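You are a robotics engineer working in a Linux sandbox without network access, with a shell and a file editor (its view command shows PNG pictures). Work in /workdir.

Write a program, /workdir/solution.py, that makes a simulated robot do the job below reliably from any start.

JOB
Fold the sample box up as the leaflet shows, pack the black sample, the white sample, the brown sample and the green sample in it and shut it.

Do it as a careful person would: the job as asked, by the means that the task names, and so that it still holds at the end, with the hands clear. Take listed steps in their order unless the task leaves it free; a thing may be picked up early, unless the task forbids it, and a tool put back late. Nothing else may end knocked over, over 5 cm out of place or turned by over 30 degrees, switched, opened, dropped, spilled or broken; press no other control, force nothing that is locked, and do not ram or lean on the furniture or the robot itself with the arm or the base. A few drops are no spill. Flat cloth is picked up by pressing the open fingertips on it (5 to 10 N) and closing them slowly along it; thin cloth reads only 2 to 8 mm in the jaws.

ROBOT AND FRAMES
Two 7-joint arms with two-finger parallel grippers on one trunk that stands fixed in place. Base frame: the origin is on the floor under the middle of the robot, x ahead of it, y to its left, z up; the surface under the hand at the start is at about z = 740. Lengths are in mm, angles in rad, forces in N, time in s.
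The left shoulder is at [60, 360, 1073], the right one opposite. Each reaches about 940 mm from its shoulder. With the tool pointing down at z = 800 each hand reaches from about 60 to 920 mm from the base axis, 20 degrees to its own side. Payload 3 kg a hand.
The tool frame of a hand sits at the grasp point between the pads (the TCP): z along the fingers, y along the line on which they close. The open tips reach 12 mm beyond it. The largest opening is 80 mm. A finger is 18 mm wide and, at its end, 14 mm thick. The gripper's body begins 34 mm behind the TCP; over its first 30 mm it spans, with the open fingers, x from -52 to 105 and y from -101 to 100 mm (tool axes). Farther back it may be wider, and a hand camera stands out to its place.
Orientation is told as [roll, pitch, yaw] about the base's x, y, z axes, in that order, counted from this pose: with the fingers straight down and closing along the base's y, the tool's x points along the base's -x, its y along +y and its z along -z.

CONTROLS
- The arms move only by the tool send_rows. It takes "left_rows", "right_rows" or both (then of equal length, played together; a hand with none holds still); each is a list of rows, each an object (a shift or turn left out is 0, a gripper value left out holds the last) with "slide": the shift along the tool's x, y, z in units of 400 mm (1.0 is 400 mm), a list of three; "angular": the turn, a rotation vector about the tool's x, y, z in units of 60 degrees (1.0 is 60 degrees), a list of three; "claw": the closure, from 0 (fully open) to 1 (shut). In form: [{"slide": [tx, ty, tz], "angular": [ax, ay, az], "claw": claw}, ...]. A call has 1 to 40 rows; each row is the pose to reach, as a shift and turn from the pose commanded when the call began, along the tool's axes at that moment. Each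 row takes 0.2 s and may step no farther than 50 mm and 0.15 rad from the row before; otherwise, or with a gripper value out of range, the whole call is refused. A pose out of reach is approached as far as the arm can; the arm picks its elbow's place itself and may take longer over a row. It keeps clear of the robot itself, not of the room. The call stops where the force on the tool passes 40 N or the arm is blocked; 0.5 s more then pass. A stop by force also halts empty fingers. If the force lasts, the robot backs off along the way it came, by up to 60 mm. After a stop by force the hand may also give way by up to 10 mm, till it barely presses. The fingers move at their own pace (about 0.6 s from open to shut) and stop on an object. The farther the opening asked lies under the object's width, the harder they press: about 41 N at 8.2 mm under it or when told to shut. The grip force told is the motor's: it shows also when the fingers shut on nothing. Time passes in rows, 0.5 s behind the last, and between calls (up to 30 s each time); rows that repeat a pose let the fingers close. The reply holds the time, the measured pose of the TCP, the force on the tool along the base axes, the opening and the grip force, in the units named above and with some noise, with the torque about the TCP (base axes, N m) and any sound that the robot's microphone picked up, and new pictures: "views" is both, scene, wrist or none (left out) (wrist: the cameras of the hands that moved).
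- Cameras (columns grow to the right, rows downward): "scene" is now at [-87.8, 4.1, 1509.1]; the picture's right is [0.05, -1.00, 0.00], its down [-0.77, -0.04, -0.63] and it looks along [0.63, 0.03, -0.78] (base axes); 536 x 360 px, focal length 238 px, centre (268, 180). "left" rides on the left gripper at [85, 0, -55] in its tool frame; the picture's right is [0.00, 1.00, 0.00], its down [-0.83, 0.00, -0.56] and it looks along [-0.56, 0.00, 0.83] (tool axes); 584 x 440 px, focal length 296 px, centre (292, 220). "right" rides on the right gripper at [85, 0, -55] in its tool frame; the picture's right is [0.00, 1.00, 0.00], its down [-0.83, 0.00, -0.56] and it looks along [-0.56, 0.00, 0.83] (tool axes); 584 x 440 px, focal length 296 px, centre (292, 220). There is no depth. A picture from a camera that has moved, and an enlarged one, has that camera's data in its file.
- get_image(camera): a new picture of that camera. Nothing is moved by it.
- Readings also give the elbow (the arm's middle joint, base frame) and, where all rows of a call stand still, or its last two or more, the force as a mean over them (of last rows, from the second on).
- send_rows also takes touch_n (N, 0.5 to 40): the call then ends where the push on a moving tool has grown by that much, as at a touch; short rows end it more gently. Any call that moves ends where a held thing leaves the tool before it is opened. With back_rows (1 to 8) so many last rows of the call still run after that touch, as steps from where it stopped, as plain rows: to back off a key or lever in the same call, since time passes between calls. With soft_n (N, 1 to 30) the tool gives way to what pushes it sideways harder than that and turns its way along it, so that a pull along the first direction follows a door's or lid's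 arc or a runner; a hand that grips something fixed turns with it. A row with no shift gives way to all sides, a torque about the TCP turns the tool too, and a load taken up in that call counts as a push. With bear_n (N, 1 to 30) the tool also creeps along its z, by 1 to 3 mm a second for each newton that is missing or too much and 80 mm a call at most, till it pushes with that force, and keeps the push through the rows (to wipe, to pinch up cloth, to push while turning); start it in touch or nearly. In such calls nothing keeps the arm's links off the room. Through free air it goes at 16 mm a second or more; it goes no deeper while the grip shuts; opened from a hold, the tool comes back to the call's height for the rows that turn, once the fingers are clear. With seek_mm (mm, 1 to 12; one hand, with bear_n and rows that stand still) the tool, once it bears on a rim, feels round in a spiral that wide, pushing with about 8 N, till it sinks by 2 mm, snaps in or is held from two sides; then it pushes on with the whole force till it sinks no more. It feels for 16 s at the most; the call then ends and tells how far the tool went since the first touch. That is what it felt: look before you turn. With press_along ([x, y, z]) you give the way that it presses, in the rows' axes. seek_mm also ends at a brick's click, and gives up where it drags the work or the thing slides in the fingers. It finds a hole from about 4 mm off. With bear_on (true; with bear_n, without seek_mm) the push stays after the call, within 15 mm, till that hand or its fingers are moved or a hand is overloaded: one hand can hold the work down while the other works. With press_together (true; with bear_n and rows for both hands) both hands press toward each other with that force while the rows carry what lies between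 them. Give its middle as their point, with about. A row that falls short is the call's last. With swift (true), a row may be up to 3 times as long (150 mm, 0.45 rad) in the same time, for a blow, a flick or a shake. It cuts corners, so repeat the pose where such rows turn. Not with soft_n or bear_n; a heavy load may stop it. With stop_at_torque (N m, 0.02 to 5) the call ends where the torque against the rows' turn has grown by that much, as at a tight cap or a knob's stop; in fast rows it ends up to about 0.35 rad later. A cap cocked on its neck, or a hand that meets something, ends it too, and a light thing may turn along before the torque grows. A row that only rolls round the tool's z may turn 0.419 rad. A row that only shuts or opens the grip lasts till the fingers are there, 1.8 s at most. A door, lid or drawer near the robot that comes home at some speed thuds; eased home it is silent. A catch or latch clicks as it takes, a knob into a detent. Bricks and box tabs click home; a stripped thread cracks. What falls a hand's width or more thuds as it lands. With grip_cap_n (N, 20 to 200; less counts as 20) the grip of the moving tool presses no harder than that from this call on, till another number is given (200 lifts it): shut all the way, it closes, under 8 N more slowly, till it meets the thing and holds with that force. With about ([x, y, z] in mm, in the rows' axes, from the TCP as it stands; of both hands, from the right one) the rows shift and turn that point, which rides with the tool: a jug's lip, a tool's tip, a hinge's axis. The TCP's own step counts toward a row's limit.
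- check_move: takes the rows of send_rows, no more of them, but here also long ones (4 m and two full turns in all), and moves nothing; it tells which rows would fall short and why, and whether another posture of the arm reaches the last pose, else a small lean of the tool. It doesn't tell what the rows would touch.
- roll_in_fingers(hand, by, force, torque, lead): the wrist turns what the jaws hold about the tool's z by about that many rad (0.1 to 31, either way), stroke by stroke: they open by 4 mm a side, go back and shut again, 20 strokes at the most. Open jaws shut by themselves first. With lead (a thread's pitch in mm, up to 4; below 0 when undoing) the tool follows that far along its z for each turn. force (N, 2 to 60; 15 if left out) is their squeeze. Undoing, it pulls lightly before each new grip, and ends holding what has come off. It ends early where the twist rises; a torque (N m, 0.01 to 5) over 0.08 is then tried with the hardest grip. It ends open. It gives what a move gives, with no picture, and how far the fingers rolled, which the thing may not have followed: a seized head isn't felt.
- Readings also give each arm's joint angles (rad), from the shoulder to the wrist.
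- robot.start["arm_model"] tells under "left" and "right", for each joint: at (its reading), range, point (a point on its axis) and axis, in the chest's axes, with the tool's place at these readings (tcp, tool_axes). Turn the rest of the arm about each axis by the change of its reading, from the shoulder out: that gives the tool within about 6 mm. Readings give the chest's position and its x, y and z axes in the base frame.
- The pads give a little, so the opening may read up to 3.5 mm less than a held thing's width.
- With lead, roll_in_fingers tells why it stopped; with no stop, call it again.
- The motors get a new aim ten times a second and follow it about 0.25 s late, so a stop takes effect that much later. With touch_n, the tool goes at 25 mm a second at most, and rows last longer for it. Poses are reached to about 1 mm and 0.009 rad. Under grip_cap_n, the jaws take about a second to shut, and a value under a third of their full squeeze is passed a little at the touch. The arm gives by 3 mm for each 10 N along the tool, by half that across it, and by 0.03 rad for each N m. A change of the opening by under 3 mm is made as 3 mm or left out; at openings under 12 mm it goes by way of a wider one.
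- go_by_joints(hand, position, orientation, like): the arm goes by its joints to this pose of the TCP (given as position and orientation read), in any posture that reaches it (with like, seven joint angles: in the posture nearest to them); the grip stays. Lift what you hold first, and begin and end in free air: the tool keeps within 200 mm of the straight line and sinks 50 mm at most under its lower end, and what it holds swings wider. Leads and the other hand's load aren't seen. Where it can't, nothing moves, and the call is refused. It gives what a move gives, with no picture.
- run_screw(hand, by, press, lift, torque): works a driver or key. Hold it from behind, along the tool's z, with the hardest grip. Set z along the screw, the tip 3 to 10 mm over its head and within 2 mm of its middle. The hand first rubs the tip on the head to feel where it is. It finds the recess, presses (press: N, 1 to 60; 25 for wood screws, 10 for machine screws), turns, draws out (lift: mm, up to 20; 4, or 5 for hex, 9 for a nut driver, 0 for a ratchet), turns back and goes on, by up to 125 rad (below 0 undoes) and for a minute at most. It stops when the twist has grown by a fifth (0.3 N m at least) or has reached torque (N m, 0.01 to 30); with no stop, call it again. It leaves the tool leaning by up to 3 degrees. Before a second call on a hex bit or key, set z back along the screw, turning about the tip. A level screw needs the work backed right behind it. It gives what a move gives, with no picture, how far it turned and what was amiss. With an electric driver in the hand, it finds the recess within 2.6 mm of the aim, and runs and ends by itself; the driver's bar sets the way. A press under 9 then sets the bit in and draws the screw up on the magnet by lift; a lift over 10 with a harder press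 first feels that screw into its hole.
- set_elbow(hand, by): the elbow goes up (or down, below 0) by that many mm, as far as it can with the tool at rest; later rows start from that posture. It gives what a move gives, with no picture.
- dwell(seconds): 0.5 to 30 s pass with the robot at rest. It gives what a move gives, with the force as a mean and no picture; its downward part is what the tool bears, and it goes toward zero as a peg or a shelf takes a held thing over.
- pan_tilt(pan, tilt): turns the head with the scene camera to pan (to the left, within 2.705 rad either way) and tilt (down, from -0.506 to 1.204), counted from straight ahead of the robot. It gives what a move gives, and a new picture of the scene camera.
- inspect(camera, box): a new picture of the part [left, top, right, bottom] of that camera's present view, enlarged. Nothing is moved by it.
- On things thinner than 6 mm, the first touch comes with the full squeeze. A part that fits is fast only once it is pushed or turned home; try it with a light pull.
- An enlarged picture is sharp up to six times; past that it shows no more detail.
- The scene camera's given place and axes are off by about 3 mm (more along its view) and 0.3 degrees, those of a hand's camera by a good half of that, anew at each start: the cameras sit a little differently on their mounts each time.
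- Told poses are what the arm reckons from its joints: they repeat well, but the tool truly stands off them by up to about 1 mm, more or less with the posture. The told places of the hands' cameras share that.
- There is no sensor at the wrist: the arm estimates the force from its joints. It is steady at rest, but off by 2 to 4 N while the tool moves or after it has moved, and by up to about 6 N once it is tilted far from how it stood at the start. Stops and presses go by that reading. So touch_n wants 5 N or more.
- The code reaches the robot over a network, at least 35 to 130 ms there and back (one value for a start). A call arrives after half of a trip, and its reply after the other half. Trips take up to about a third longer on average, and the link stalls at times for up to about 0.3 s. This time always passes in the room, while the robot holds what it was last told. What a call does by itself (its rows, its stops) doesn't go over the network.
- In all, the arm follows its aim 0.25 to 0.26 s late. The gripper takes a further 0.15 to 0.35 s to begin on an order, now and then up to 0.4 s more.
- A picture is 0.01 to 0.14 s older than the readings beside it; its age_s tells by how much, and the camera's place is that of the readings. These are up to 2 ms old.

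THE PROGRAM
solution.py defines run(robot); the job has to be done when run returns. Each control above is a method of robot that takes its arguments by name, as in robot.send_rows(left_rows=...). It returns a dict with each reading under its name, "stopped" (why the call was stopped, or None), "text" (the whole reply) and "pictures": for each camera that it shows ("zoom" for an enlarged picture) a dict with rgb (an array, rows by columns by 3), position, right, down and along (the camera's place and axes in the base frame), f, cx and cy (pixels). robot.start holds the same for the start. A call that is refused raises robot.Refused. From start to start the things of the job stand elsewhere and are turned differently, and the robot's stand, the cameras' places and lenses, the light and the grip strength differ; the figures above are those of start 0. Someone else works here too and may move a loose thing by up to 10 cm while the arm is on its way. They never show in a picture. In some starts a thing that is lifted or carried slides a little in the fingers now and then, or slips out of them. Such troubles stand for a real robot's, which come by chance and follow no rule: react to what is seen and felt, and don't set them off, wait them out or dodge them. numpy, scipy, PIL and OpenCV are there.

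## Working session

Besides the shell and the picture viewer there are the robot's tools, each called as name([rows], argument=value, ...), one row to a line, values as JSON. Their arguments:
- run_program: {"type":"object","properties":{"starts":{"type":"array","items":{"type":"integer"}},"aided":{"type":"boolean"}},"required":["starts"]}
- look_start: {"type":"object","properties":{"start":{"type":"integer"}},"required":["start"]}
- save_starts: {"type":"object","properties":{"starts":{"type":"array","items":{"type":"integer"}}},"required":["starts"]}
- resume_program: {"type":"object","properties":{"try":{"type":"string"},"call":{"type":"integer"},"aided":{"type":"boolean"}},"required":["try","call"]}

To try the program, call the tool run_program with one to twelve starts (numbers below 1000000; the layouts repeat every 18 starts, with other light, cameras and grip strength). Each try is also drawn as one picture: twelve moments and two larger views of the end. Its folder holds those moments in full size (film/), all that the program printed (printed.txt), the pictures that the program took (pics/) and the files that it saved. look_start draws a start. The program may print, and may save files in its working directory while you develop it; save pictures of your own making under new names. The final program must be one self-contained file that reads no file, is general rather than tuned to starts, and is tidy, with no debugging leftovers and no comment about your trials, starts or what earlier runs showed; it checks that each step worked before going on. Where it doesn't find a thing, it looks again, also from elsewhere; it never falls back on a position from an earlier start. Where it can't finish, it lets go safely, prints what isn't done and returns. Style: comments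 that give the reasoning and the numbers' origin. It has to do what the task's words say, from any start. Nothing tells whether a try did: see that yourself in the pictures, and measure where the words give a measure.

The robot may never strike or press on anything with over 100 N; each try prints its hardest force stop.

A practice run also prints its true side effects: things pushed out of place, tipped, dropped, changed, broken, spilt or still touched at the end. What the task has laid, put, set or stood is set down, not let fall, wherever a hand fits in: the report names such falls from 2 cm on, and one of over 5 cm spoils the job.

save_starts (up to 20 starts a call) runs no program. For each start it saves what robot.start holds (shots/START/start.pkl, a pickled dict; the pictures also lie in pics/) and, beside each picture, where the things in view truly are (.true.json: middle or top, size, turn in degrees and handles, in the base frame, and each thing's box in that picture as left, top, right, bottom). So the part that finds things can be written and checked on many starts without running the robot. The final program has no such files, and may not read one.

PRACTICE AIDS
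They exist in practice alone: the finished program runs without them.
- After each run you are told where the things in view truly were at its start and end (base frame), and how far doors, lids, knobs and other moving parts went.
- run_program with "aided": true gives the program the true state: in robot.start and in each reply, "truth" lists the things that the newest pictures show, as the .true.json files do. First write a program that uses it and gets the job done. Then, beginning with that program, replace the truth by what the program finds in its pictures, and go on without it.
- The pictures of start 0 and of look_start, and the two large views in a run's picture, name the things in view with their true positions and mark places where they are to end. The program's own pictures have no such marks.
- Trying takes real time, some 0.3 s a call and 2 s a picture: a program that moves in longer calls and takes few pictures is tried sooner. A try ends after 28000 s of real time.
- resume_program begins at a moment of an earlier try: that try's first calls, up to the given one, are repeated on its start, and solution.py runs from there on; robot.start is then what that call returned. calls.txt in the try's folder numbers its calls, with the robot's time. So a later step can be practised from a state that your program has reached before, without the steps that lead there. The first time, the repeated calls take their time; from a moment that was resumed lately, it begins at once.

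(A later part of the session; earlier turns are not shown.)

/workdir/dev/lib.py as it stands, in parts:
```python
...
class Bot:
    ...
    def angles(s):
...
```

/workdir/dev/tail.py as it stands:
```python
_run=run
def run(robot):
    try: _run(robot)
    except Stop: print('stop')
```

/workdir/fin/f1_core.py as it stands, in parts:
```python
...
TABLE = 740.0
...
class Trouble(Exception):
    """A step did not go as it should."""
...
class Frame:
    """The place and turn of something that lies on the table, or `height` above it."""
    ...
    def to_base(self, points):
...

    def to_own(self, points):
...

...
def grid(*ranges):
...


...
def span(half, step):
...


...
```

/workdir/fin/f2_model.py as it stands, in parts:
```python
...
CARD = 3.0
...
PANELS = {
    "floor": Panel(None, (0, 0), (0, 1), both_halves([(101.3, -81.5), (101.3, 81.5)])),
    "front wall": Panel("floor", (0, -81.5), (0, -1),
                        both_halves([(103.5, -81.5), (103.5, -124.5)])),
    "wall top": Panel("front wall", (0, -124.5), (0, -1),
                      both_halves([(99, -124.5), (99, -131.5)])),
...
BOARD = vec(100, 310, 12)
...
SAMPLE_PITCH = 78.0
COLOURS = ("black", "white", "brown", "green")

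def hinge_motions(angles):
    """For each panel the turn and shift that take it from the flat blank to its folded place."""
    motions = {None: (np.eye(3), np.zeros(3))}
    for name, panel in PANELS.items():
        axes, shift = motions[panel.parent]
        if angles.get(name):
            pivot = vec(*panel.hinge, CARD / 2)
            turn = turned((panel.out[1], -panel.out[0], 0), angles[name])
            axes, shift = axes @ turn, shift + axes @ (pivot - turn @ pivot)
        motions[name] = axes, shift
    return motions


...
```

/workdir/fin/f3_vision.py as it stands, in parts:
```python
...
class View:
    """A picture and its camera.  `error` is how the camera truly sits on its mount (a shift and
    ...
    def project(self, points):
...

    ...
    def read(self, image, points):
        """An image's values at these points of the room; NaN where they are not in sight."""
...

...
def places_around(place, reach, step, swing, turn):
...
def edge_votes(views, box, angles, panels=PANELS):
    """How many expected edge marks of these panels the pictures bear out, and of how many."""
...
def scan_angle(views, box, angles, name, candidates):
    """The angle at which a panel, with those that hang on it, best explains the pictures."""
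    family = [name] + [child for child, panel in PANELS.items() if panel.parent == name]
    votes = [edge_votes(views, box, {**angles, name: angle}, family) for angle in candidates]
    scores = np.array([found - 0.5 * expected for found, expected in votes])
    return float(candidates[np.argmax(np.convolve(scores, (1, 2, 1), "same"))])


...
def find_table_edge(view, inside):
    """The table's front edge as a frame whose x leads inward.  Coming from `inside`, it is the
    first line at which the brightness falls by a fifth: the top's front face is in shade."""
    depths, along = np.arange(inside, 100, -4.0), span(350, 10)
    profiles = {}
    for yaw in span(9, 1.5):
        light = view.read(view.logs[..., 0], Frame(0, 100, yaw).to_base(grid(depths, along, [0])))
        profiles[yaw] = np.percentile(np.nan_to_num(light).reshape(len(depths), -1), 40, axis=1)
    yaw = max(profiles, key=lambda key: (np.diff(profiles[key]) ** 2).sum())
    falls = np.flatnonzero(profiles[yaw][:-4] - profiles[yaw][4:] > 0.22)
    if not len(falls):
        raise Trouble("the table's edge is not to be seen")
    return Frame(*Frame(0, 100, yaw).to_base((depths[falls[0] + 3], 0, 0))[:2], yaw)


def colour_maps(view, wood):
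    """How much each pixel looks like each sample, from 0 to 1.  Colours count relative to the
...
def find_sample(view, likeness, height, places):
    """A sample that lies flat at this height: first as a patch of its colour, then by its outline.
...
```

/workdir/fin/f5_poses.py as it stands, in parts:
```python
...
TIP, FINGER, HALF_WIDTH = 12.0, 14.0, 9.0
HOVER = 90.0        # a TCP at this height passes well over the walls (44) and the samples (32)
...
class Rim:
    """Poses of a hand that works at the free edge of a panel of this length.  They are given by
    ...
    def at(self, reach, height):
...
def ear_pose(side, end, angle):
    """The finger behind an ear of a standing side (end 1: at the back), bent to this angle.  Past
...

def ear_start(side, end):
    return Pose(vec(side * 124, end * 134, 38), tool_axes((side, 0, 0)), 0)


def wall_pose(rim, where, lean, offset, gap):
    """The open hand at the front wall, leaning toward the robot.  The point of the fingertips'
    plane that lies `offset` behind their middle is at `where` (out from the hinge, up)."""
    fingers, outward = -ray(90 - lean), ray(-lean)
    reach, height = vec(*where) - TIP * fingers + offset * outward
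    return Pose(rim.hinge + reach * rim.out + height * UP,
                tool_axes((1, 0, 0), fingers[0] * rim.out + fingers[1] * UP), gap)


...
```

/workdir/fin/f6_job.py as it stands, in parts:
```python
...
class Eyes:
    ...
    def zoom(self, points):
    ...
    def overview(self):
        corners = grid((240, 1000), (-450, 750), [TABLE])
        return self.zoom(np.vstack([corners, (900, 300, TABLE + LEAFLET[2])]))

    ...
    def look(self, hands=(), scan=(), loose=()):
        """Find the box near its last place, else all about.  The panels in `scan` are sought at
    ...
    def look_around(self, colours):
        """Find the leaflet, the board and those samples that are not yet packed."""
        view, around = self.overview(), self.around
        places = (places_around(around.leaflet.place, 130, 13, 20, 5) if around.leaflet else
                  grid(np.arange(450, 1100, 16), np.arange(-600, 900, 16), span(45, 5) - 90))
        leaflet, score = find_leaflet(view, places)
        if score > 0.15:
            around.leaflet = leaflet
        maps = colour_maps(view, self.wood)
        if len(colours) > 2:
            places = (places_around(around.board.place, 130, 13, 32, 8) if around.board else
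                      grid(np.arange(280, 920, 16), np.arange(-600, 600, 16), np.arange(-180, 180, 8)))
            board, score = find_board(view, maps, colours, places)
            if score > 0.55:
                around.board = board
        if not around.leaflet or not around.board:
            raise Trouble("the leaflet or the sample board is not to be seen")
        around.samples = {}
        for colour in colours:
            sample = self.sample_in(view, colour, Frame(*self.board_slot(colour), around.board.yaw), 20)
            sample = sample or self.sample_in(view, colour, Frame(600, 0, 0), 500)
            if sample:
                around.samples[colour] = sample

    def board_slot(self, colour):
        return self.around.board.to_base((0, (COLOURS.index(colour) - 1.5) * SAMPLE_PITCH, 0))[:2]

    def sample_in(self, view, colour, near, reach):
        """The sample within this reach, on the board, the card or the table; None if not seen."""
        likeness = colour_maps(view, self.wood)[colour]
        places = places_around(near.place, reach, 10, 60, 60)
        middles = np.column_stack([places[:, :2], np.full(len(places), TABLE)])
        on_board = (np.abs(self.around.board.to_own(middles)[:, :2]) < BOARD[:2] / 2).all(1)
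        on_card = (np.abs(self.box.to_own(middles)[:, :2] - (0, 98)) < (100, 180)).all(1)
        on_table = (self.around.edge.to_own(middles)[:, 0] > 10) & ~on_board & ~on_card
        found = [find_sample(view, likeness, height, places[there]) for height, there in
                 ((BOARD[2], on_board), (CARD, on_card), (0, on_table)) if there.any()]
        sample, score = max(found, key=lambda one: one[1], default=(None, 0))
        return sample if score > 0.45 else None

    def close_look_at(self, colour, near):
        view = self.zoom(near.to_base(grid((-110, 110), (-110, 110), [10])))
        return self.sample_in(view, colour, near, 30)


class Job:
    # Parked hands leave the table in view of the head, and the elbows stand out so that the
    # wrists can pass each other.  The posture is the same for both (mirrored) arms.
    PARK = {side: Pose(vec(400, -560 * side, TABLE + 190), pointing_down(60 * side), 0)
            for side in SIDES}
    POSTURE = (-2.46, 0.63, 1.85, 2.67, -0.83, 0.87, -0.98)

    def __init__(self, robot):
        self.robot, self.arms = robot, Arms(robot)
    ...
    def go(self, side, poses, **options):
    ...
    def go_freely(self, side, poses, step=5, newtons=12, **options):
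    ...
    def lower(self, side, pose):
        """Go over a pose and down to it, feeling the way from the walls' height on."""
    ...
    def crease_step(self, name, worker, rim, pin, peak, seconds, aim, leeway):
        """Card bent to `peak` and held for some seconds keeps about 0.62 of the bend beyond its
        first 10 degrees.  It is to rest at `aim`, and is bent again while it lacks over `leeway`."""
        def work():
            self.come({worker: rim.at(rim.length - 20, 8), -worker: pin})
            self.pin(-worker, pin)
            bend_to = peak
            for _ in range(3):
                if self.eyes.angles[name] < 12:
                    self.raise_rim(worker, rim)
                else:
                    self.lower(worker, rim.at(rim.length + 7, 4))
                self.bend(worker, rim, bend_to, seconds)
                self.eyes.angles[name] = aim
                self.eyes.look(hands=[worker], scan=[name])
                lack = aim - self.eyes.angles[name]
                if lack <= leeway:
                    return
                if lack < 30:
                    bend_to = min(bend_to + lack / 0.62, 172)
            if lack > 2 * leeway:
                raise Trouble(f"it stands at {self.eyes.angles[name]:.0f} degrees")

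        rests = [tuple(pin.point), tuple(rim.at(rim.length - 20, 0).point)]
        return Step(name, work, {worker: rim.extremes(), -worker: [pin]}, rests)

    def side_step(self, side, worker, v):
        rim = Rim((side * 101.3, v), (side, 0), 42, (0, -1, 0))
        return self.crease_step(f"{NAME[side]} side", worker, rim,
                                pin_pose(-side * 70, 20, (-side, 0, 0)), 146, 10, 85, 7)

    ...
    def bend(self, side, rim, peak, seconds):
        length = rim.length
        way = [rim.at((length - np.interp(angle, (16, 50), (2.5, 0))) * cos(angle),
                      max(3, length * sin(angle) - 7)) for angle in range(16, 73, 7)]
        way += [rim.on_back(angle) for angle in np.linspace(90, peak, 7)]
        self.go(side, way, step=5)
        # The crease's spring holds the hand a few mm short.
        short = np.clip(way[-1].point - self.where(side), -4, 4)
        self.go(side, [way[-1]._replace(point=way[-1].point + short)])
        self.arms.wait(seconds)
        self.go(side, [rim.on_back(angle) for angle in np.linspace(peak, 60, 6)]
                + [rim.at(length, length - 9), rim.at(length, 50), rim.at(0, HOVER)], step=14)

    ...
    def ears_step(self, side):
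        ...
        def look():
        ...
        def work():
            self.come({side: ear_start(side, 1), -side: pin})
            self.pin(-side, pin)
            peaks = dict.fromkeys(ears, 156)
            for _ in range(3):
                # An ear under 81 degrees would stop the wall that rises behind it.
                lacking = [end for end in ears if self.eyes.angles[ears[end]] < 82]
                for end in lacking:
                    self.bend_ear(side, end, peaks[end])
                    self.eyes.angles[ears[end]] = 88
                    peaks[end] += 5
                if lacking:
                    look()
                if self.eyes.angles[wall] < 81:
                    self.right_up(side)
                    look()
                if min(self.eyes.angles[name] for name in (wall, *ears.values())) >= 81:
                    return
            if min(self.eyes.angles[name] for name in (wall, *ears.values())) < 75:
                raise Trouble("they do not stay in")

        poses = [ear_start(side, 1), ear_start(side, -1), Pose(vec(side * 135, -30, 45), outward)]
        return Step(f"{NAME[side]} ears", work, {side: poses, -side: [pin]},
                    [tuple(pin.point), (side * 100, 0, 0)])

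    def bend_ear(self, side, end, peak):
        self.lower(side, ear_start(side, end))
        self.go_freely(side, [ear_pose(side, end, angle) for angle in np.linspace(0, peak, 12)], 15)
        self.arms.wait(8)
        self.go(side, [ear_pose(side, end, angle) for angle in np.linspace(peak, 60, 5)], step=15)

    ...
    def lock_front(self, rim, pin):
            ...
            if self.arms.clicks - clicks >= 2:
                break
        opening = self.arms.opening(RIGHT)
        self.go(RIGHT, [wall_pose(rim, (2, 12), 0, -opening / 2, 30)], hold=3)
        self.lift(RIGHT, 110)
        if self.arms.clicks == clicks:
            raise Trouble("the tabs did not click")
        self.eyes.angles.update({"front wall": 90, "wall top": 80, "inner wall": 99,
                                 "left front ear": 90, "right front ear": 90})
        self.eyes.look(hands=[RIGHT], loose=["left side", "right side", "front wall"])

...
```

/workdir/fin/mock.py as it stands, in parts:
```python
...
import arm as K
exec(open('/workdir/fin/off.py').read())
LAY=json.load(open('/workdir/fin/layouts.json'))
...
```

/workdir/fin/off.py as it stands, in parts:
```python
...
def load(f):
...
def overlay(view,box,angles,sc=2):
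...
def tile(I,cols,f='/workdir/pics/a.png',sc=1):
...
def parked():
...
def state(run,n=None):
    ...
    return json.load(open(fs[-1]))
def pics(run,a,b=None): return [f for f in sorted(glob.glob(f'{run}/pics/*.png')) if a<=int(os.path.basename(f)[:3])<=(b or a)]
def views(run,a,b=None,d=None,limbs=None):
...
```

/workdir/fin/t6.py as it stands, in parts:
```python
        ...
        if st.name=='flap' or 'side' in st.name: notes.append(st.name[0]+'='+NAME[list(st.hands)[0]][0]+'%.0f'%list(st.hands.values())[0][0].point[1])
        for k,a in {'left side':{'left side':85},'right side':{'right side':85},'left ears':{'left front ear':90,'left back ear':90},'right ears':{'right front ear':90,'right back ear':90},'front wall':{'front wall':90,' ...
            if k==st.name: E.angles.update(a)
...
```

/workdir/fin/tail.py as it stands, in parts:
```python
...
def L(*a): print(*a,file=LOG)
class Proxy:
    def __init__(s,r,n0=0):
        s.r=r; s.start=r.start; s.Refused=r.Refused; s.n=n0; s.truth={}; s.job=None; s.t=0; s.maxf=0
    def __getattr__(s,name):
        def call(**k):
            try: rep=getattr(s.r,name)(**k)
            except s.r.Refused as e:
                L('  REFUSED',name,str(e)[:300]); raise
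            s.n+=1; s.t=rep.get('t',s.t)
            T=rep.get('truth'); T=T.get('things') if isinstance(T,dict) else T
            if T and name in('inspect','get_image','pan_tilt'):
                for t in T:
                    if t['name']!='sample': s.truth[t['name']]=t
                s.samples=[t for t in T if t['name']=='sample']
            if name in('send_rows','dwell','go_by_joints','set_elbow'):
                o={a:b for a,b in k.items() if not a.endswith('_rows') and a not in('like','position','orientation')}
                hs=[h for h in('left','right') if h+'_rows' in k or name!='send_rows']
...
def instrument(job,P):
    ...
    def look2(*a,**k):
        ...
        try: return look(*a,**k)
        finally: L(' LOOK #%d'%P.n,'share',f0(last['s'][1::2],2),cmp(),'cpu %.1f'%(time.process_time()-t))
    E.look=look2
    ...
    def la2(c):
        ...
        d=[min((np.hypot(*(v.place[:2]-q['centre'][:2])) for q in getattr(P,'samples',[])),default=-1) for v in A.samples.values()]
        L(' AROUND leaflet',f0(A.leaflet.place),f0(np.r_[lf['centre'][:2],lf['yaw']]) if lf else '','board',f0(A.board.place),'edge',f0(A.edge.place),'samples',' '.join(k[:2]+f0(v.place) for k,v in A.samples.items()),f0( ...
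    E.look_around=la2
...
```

```bash
cd /workdir/fin; python3 - <<'E'
s=open('tail.py').read()
s=s.replace("s.t=0; s.maxf=0","s.t=0; s.np=0").replace("            T=rep.get('truth')","            s.np+=len(rep.get('pictures') or {})\n            T=rep.get('truth')")
s=s.replace("L(' LOOK #%d'%P.n,","L(' LOOK #%d p%d'%(P.n,P.np),").replace("L(' AROUND leaflet',","L(' AROUND p%d leaflet'%P.np,")
open('tail.py','w').write(s)
s=open('off.py').read()
s=s[:s.index('def pics(')]+'''def pics(run): return [f for f in sorted(glob.glob(f'{run}/pics/*.png')) if not os.path.basename(f).startswith('000')]
def view(run,i,d=None,limbs=None):
    """i counts from 1, as in the log"""
    d=d or state(run); f=pics(run)[i-1]; c=os.path.basename(f)[4:-4].replace('zoom','scene')
    return View(load(f),c,np.array(d['errors'][c]),parked()[:0] if limbs is None else limbs)
def rgb(v): return np.clip(np.nan_to_num(np.exp(v.logs)-6,nan=40),0,255).astype(np.uint8)[...,::-1].copy()
'''
open('off.py','w').write(s)
E
cat > t7.py <<'E'
exec(open('/workdir/fin/off.py').read())
R='/workdir/runs/059_start11'; P=pics(R); k=[os.path.basename(p)[:3] for p in P].index('111')+1
V=[view(R,k),view(R,k+1)]
A=dict.fromkeys(PANELS,0.); A.update({'left side':85,'right side':84})
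for e in('left front ear','left back ear','right front ear','right back ear'): A[e]=-7
B=Frame(576.5,177.2,-97.2)
I=[overlay(v,B,A,2) for v in V]
for a in range(70,96,3): print(a,[edge_votes([v],B,{**A,'right side':a},['right side','right front ear','right back ear']) for v in V])
tile([I[0][:,200:900],I[1][:,200:1000]],2)
E
python3 t7.py
```

```text
70 [(np.int64(4), np.int64(87)), (np.int64(3), np.int64(59))]
73 [(np.int64(21), np.int64(80)), (np.int64(3), np.int64(58))]
76 [(np.int64(52), np.int64(123)), (np.int64(1), np.int64(67))]
79 [(np.int64(33), np.int64(122)), (np.int64(12), np.int64(58))]
82 [(np.int64(70), np.int64(160)), (np.int64(42), np.int64(105))]
85 [(np.int64(81), np.int64(165)), (np.int64(26), np.int64(82))]
88 [(np.int64(58), np.int64(178)), (np.int64(35), np.int64(141))]
91 [(np.int64(47), np.int64(176)), (np.int64(39), np.int64(133))]
94 [(np.int64(49), np.int64(173)), (np.int64(27), np.int64(132))]
```

View /workdir/pics/a.png

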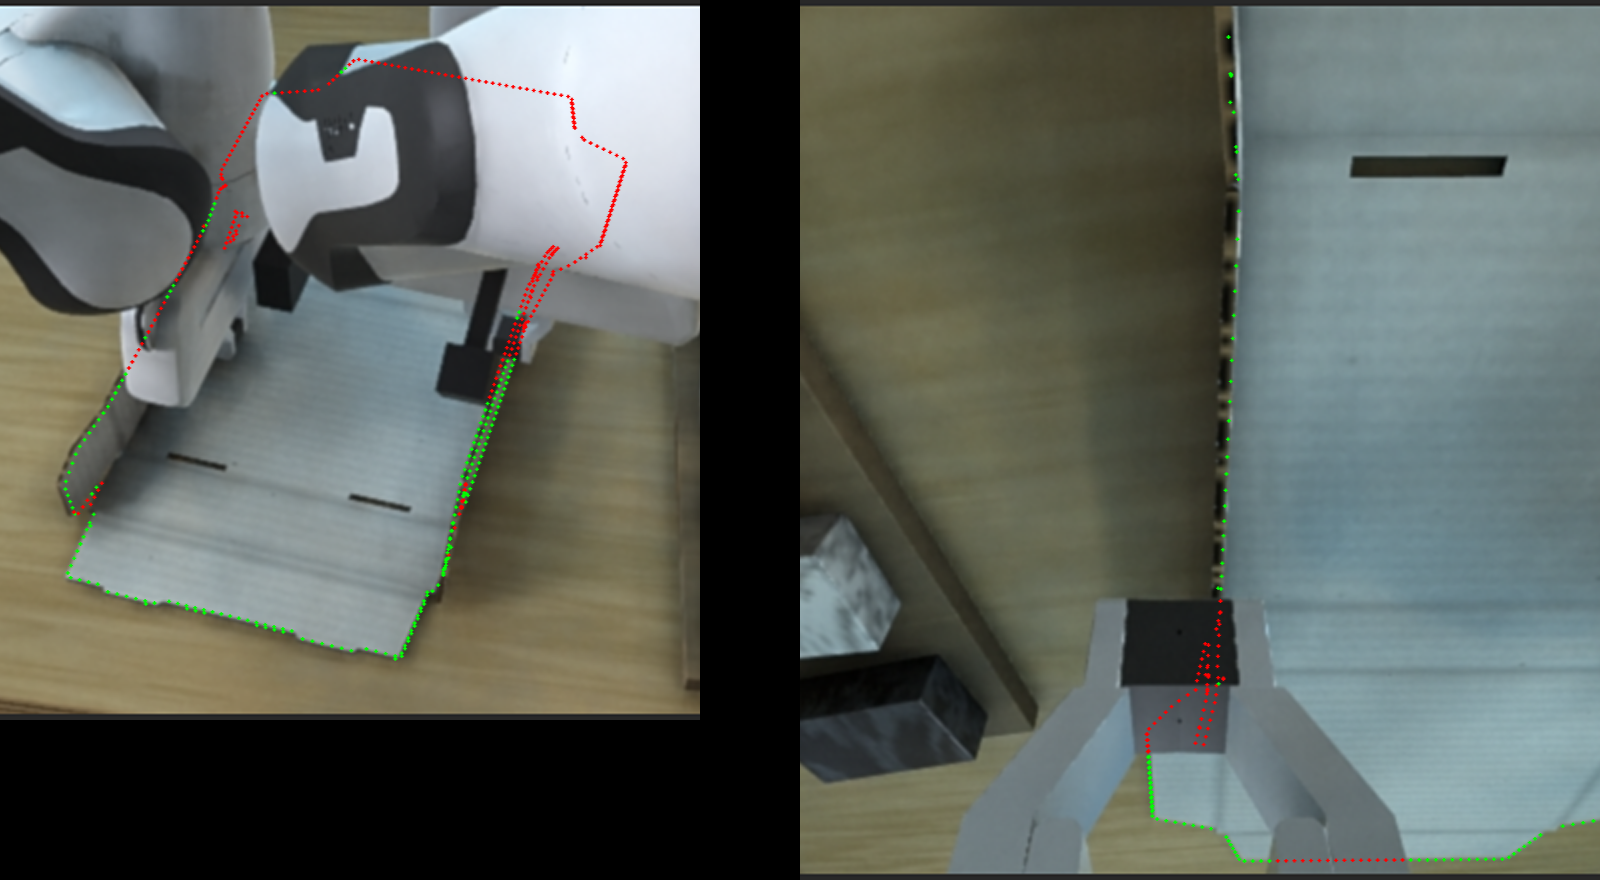

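```bash
cd /workdir/fin; cat > t7.py <<'E'
exec(open('/workdir/fin/off.py').read())
I=[];J=[]
for s in (0,11,8):
    R=f'/workdir/runs/059_start{s}'; d=state(R,1); v=view(R,4,d); im=rgb(v)
    e=Frame(*d['edge']); q=v.project(e.to_base([(0,-600,0),(0,600,0)])); cv2.line(im,tuple(q[0].astype(int).tolist()),tuple(q[1].astype(int).tolist()),(0,0,255),1)
    q=v.project(np.array([(e.origin[0],-500,740),(e.origin[0],700,740)])); cv2.line(im,tuple(q[0].astype(int).tolist()),tuple(q[1].astype(int).tolist()),(255,0,0),1)
    I.append(im)
    c=v.project(Frame(*d['board']).origin).astype(int); M=colour_maps(v,np.array(d['wood']))
    cut=lambda a: cv2.resize(a[c[1]-60:c[1]+70,c[0]-45:c[0]+44],None,fx=3,fy=3,interpolation=cv2.INTER_NEAREST)
    J.append(np.hstack([cut(rgb(v)),cut(np.nan_to_num(255*np.stack([M['black']+M['white'],M['green']+M['white'],M['brown']+M['white']],-1).clip(0,1)).astype(np.uint8))]))
tile(I+J,3)
E
python3 t7.py
```

```text
(no output)
```

View /workdir/pics/a.png

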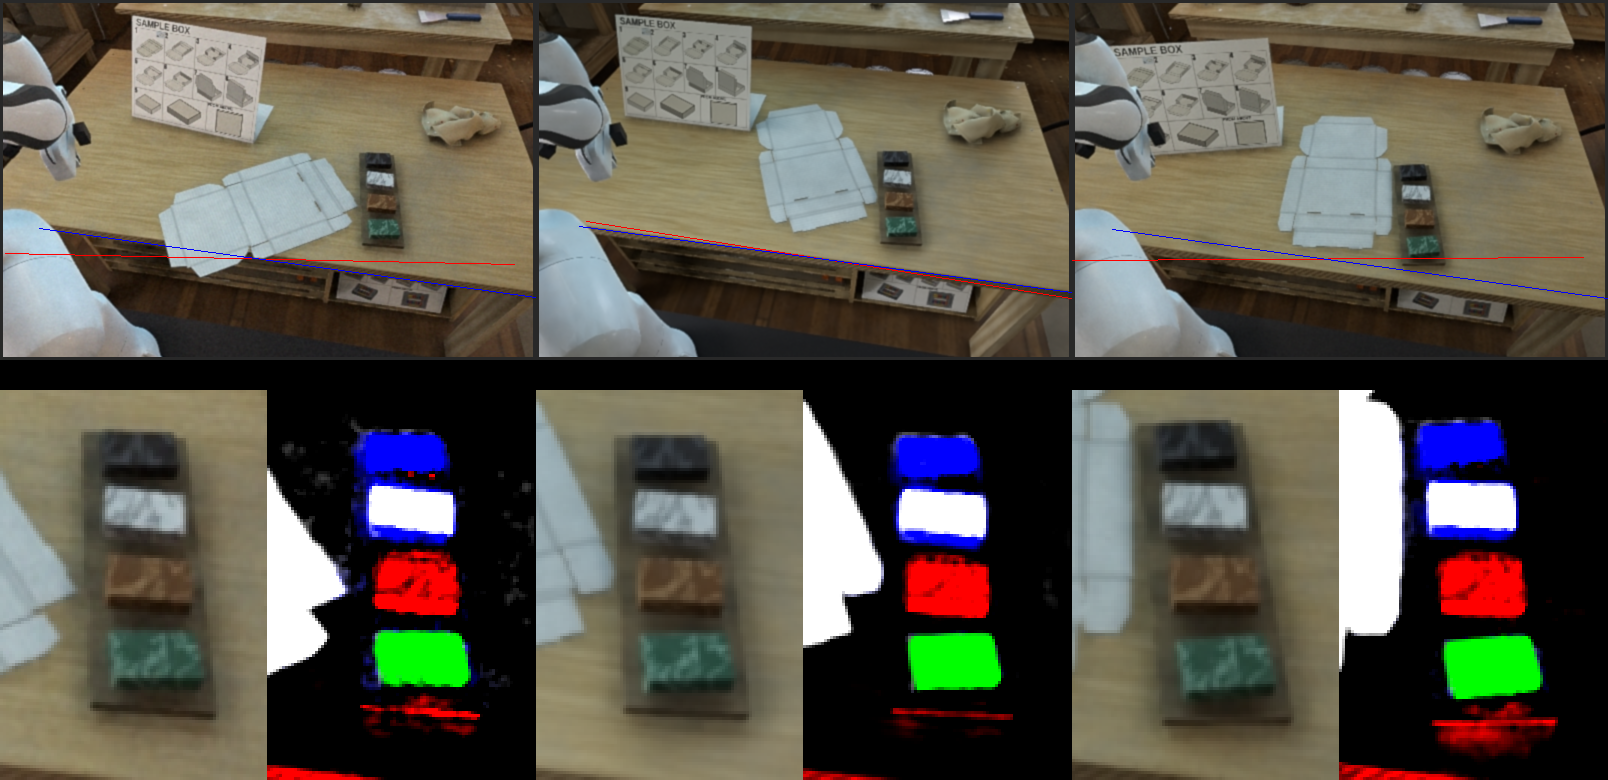

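```bash
cd /workdir/fin; python3 - <<'E'
s=open('f3_vision.py').read()
s=s.replace('''        profiles[yaw] = np.percentile(np.nan_to_num(light).reshape(len(depths), -1), 40, axis=1)
    yaw = max(profiles, key=lambda key: (np.diff(profiles[key]) ** 2).sum())
    falls = np.flatnonzero(profiles[yaw][:-4] - profiles[yaw][4:] > 0.22)
    if not len(falls):
        raise Trouble("the table's edge is not to be seen")
    return Frame(*Frame(0, 100, yaw).to_base((depths[falls[0] + 3], 0, 0))[:2], yaw)
''','''        light = light.reshape(len(depths), -1)
        falls[yaw] = np.median(np.nan_to_num(light[:-3] - light[3:]), 1)
    edges = [(fall[i:i + 3].max(), depths[i + 3], yaw) for yaw, fall in falls.items()
             for i in np.flatnonzero(fall > 0.22)[:1]]
    if not edges:
        raise Trouble("the table's edge is not to be seen")
    _, depth, yaw = max(edge for edge in edges if edge[1] > max(other[1] for other in edges) - 20)
    return Frame(*Frame(0, 100, yaw).to_base((depth, 0, 0))[:2], yaw)
''').replace("    profiles = {}\n","    falls = {}\n").replace("for yaw in span(9, 1.5):","for yaw in span(8, 1):")
open('f3_vision.py','w').write(s)

s=open('f6_job.py').read()
i=s.index("        around.samples = {}\n"); j=s.index("class Job")
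s=s[:i]+'''        around.samples = {}
        close = colours and self.zoom(around.board.to_base(grid((-90, 90), (-190, 190), [20])))
        for colour in colours:
            slot = around.board.to_base((0, (COLOURS.index(colour) - 1.5) * SAMPLE_PITCH, 0))
            sample = self.sample_in(close, colour, Frame(*slot[:2], around.board.yaw), 20)
            if not sample:
                rough = self.sample_in(view, colour, Frame(600, 0, 0), 500, least=0)
                sample = rough and self.close_look_at(colour, rough)
            if sample:
                around.samples[colour] = sample

    def sample_in(self, view, colour, near, reach, least=0.5):
        """The sample within this reach, on the board, the card or the table; None if not seen."""
        likeness = colour_maps(view, self.wood)[colour]
        places = places_around(near.place, reach, 10, 60, 60)
        middles = np.column_stack([places[:, :2], np.full(len(places), TABLE)])
        on_board = (np.abs(self.around.board.to_own(middles)[:, :2]) < BOARD[:2] / 2).all(1)
        on_card = (np.abs(self.box.to_own(middles)[:, :2] - (0, 98)) < (100, 180)).all(1)
        on_table = (self.around.edge.to_own(middles)[:, 0] > 10) & ~on_board & ~on_card
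        found = [find_sample(view, likeness, height, places[there]) for height, there in
                 ((BOARD[2], on_board), (CARD, on_card), (0, on_table)) if there.any()]
        sample, score = max(found, key=lambda one: one[1], default=(None, 0))
        return sample if score > least else None

    def close_look_at(self, colour, near):
        view = self.zoom(near.to_base(grid((-110, 110), (-110, 110), [10])))
        return self.sample_in(view, colour, near, 30)


'''+s[j:]
s=s.replace('''        It is to rest''','''It is to rest''')
s=s.replace('''                self.eyes.angles[name] = aim
                self.eyes.look(hands=[worker], scan=[name])
''','''                # The hand's camera, 145 up, is to see the panel aslant, not edge on.
                self.go(worker, [rim.at(145 / math.tan(math.radians(90 if aim < 75 else 63)) - FINGER,
                                        HOVER - TIP)])
                self.eyes.angles[name] = aim
                self.eyes.look(hands=[worker], scan=[name], loose=children(name))
''')
s=s.replace("[rim.at(length, length - 9), rim.at(length, 50), rim.at(0, HOVER)], step=14)","[rim.at(length, length - 9), rim.at(length, 60)], step=14)")
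s=s.replace('''        rim = Rim((side * 101.3, v), (side, 0), 42, (0, -1, 0))
''','''        # Roughly upright will do; bent much farther, the side would crease its ears backward.
        rim = Rim((side * 101.3, v), (side, 0), 42, (0, -1, 0))
''').replace("146, 10, 85, 7)","146, 10, 85, 16)")
s=s.replace("                if lack < 30:\n                    bend_to = min(bend_to + lack / 0.62, 172)","                if lack < 15:\n                    bend_to = min(bend_to + lack / 0.62, 172)")
s=s.replace("        self.lower(side, ear_start(side, end))\n        self.go_freely(side, [ear_pose(side, end, angle) for angle in np.linspace(0, peak, 12)], 15)",
"        self.lower(side, ear_pose(side, end, start))\n        self.go_freely(side, [ear_pose(side, end, angle) for angle in np.linspace(start, peak, 13)], 15)")
s=s.replace("def bend_ear(self, side, end, peak):","def bend_ear(self, side, end, start, peak):").replace("self.bend_ear(side, end, peaks[end])","self.bend_ear(side, end, min(self.eyes.angles[ears[end]], -8) - 14, peaks[end])")
s=s.replace("ear_start(side, 1)","ear_pose(side, 1, -22)").replace("ear_start(side, -1)","ear_pose(side, -1, -22)")
open('f6_job.py','w').write(s)
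s=open('f5_poses.py').read()
i=s.index('def ear_start'); j=s.index('def wall_pose'); s=s[:i]+s[j:]
open('f5_poses.py','w').write(s)
s=open('f2_model.py').read()
s=s.replace('''def hinge_motions(angles):''','''def children(name):
    return [child for child, panel in PANELS.items() if panel.parent == name]


def hinge_motions(angles):''')
open('f2_model.py','w').write(s)
s=open('f3_vision.py').read()
s=s.replace('''    family = [name] + [child for child, panel in PANELS.items() if panel.parent == name]
''','''    family = [name, *children(name)]
''')
open('f3_vision.py','w').write(s)
E
cat > t7.py <<'E'
exec(open('/workdir/fin/off.py').read())
for s in (0,11,8):
    R=f'/workdir/runs/059_start{s}'; d=state(R,1); v=view(R,4,d); print(find_table_edge(v,d['box'][0]-60).place)
for s in range(6):
    v=View(load(f'/workdir/runs/058_start{s}/pics/007_zoom.png'),'scene',np.zeros(6),parked()); print(s,find_table_edge(v,440).place)
E
python3 t7.py; ./mk.py
```

```text
[337.9 100.    0. ]
[337. 100.   0.]
[290.7 100.    0. ]
0 [336. 100.   0.]
1 [284. 105.   1.]
1705 lines
Traceback (most recent call last):
  File "/workdir/fin/t7.py", line 5, in <module>
    v=View(load(f'/workdir/runs/058_start{s}/pics/007_zoom.png'),'scene',np.zeros(6),parked()); print(s,find_table_edge(v,440).place)
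                                                                                                        ~~~~~~~~~~~~~~~^^^^^^^
  File "sol", line 626, in find_table_edge
Trouble: the table's edge is not to be seen
```

```bash
cd /workdir/fin; sed -i 's/corners = grid((240, 1000), (-450, 750), \[TABLE\])/corners = grid((190, 1000), (-450, 750), [TABLE])/' f6_job.py; ./mk.py; cat > lg.sh <<'E'
#!/bin/bash
# lg.sh run  -> summary of all starts
for d in /workdir/runs/$1_start*; do echo "== $d"; grep -E "${2:-^(STEP|DRAG|PRINT|END|Trace|  File|[A-Za-z]*Error)}" $d/log.txt | sed 's/ elbows.*//' | cut -c1-${3:-200}; done
E
chmod +x lg.sh
```

```text
1705 lines
```

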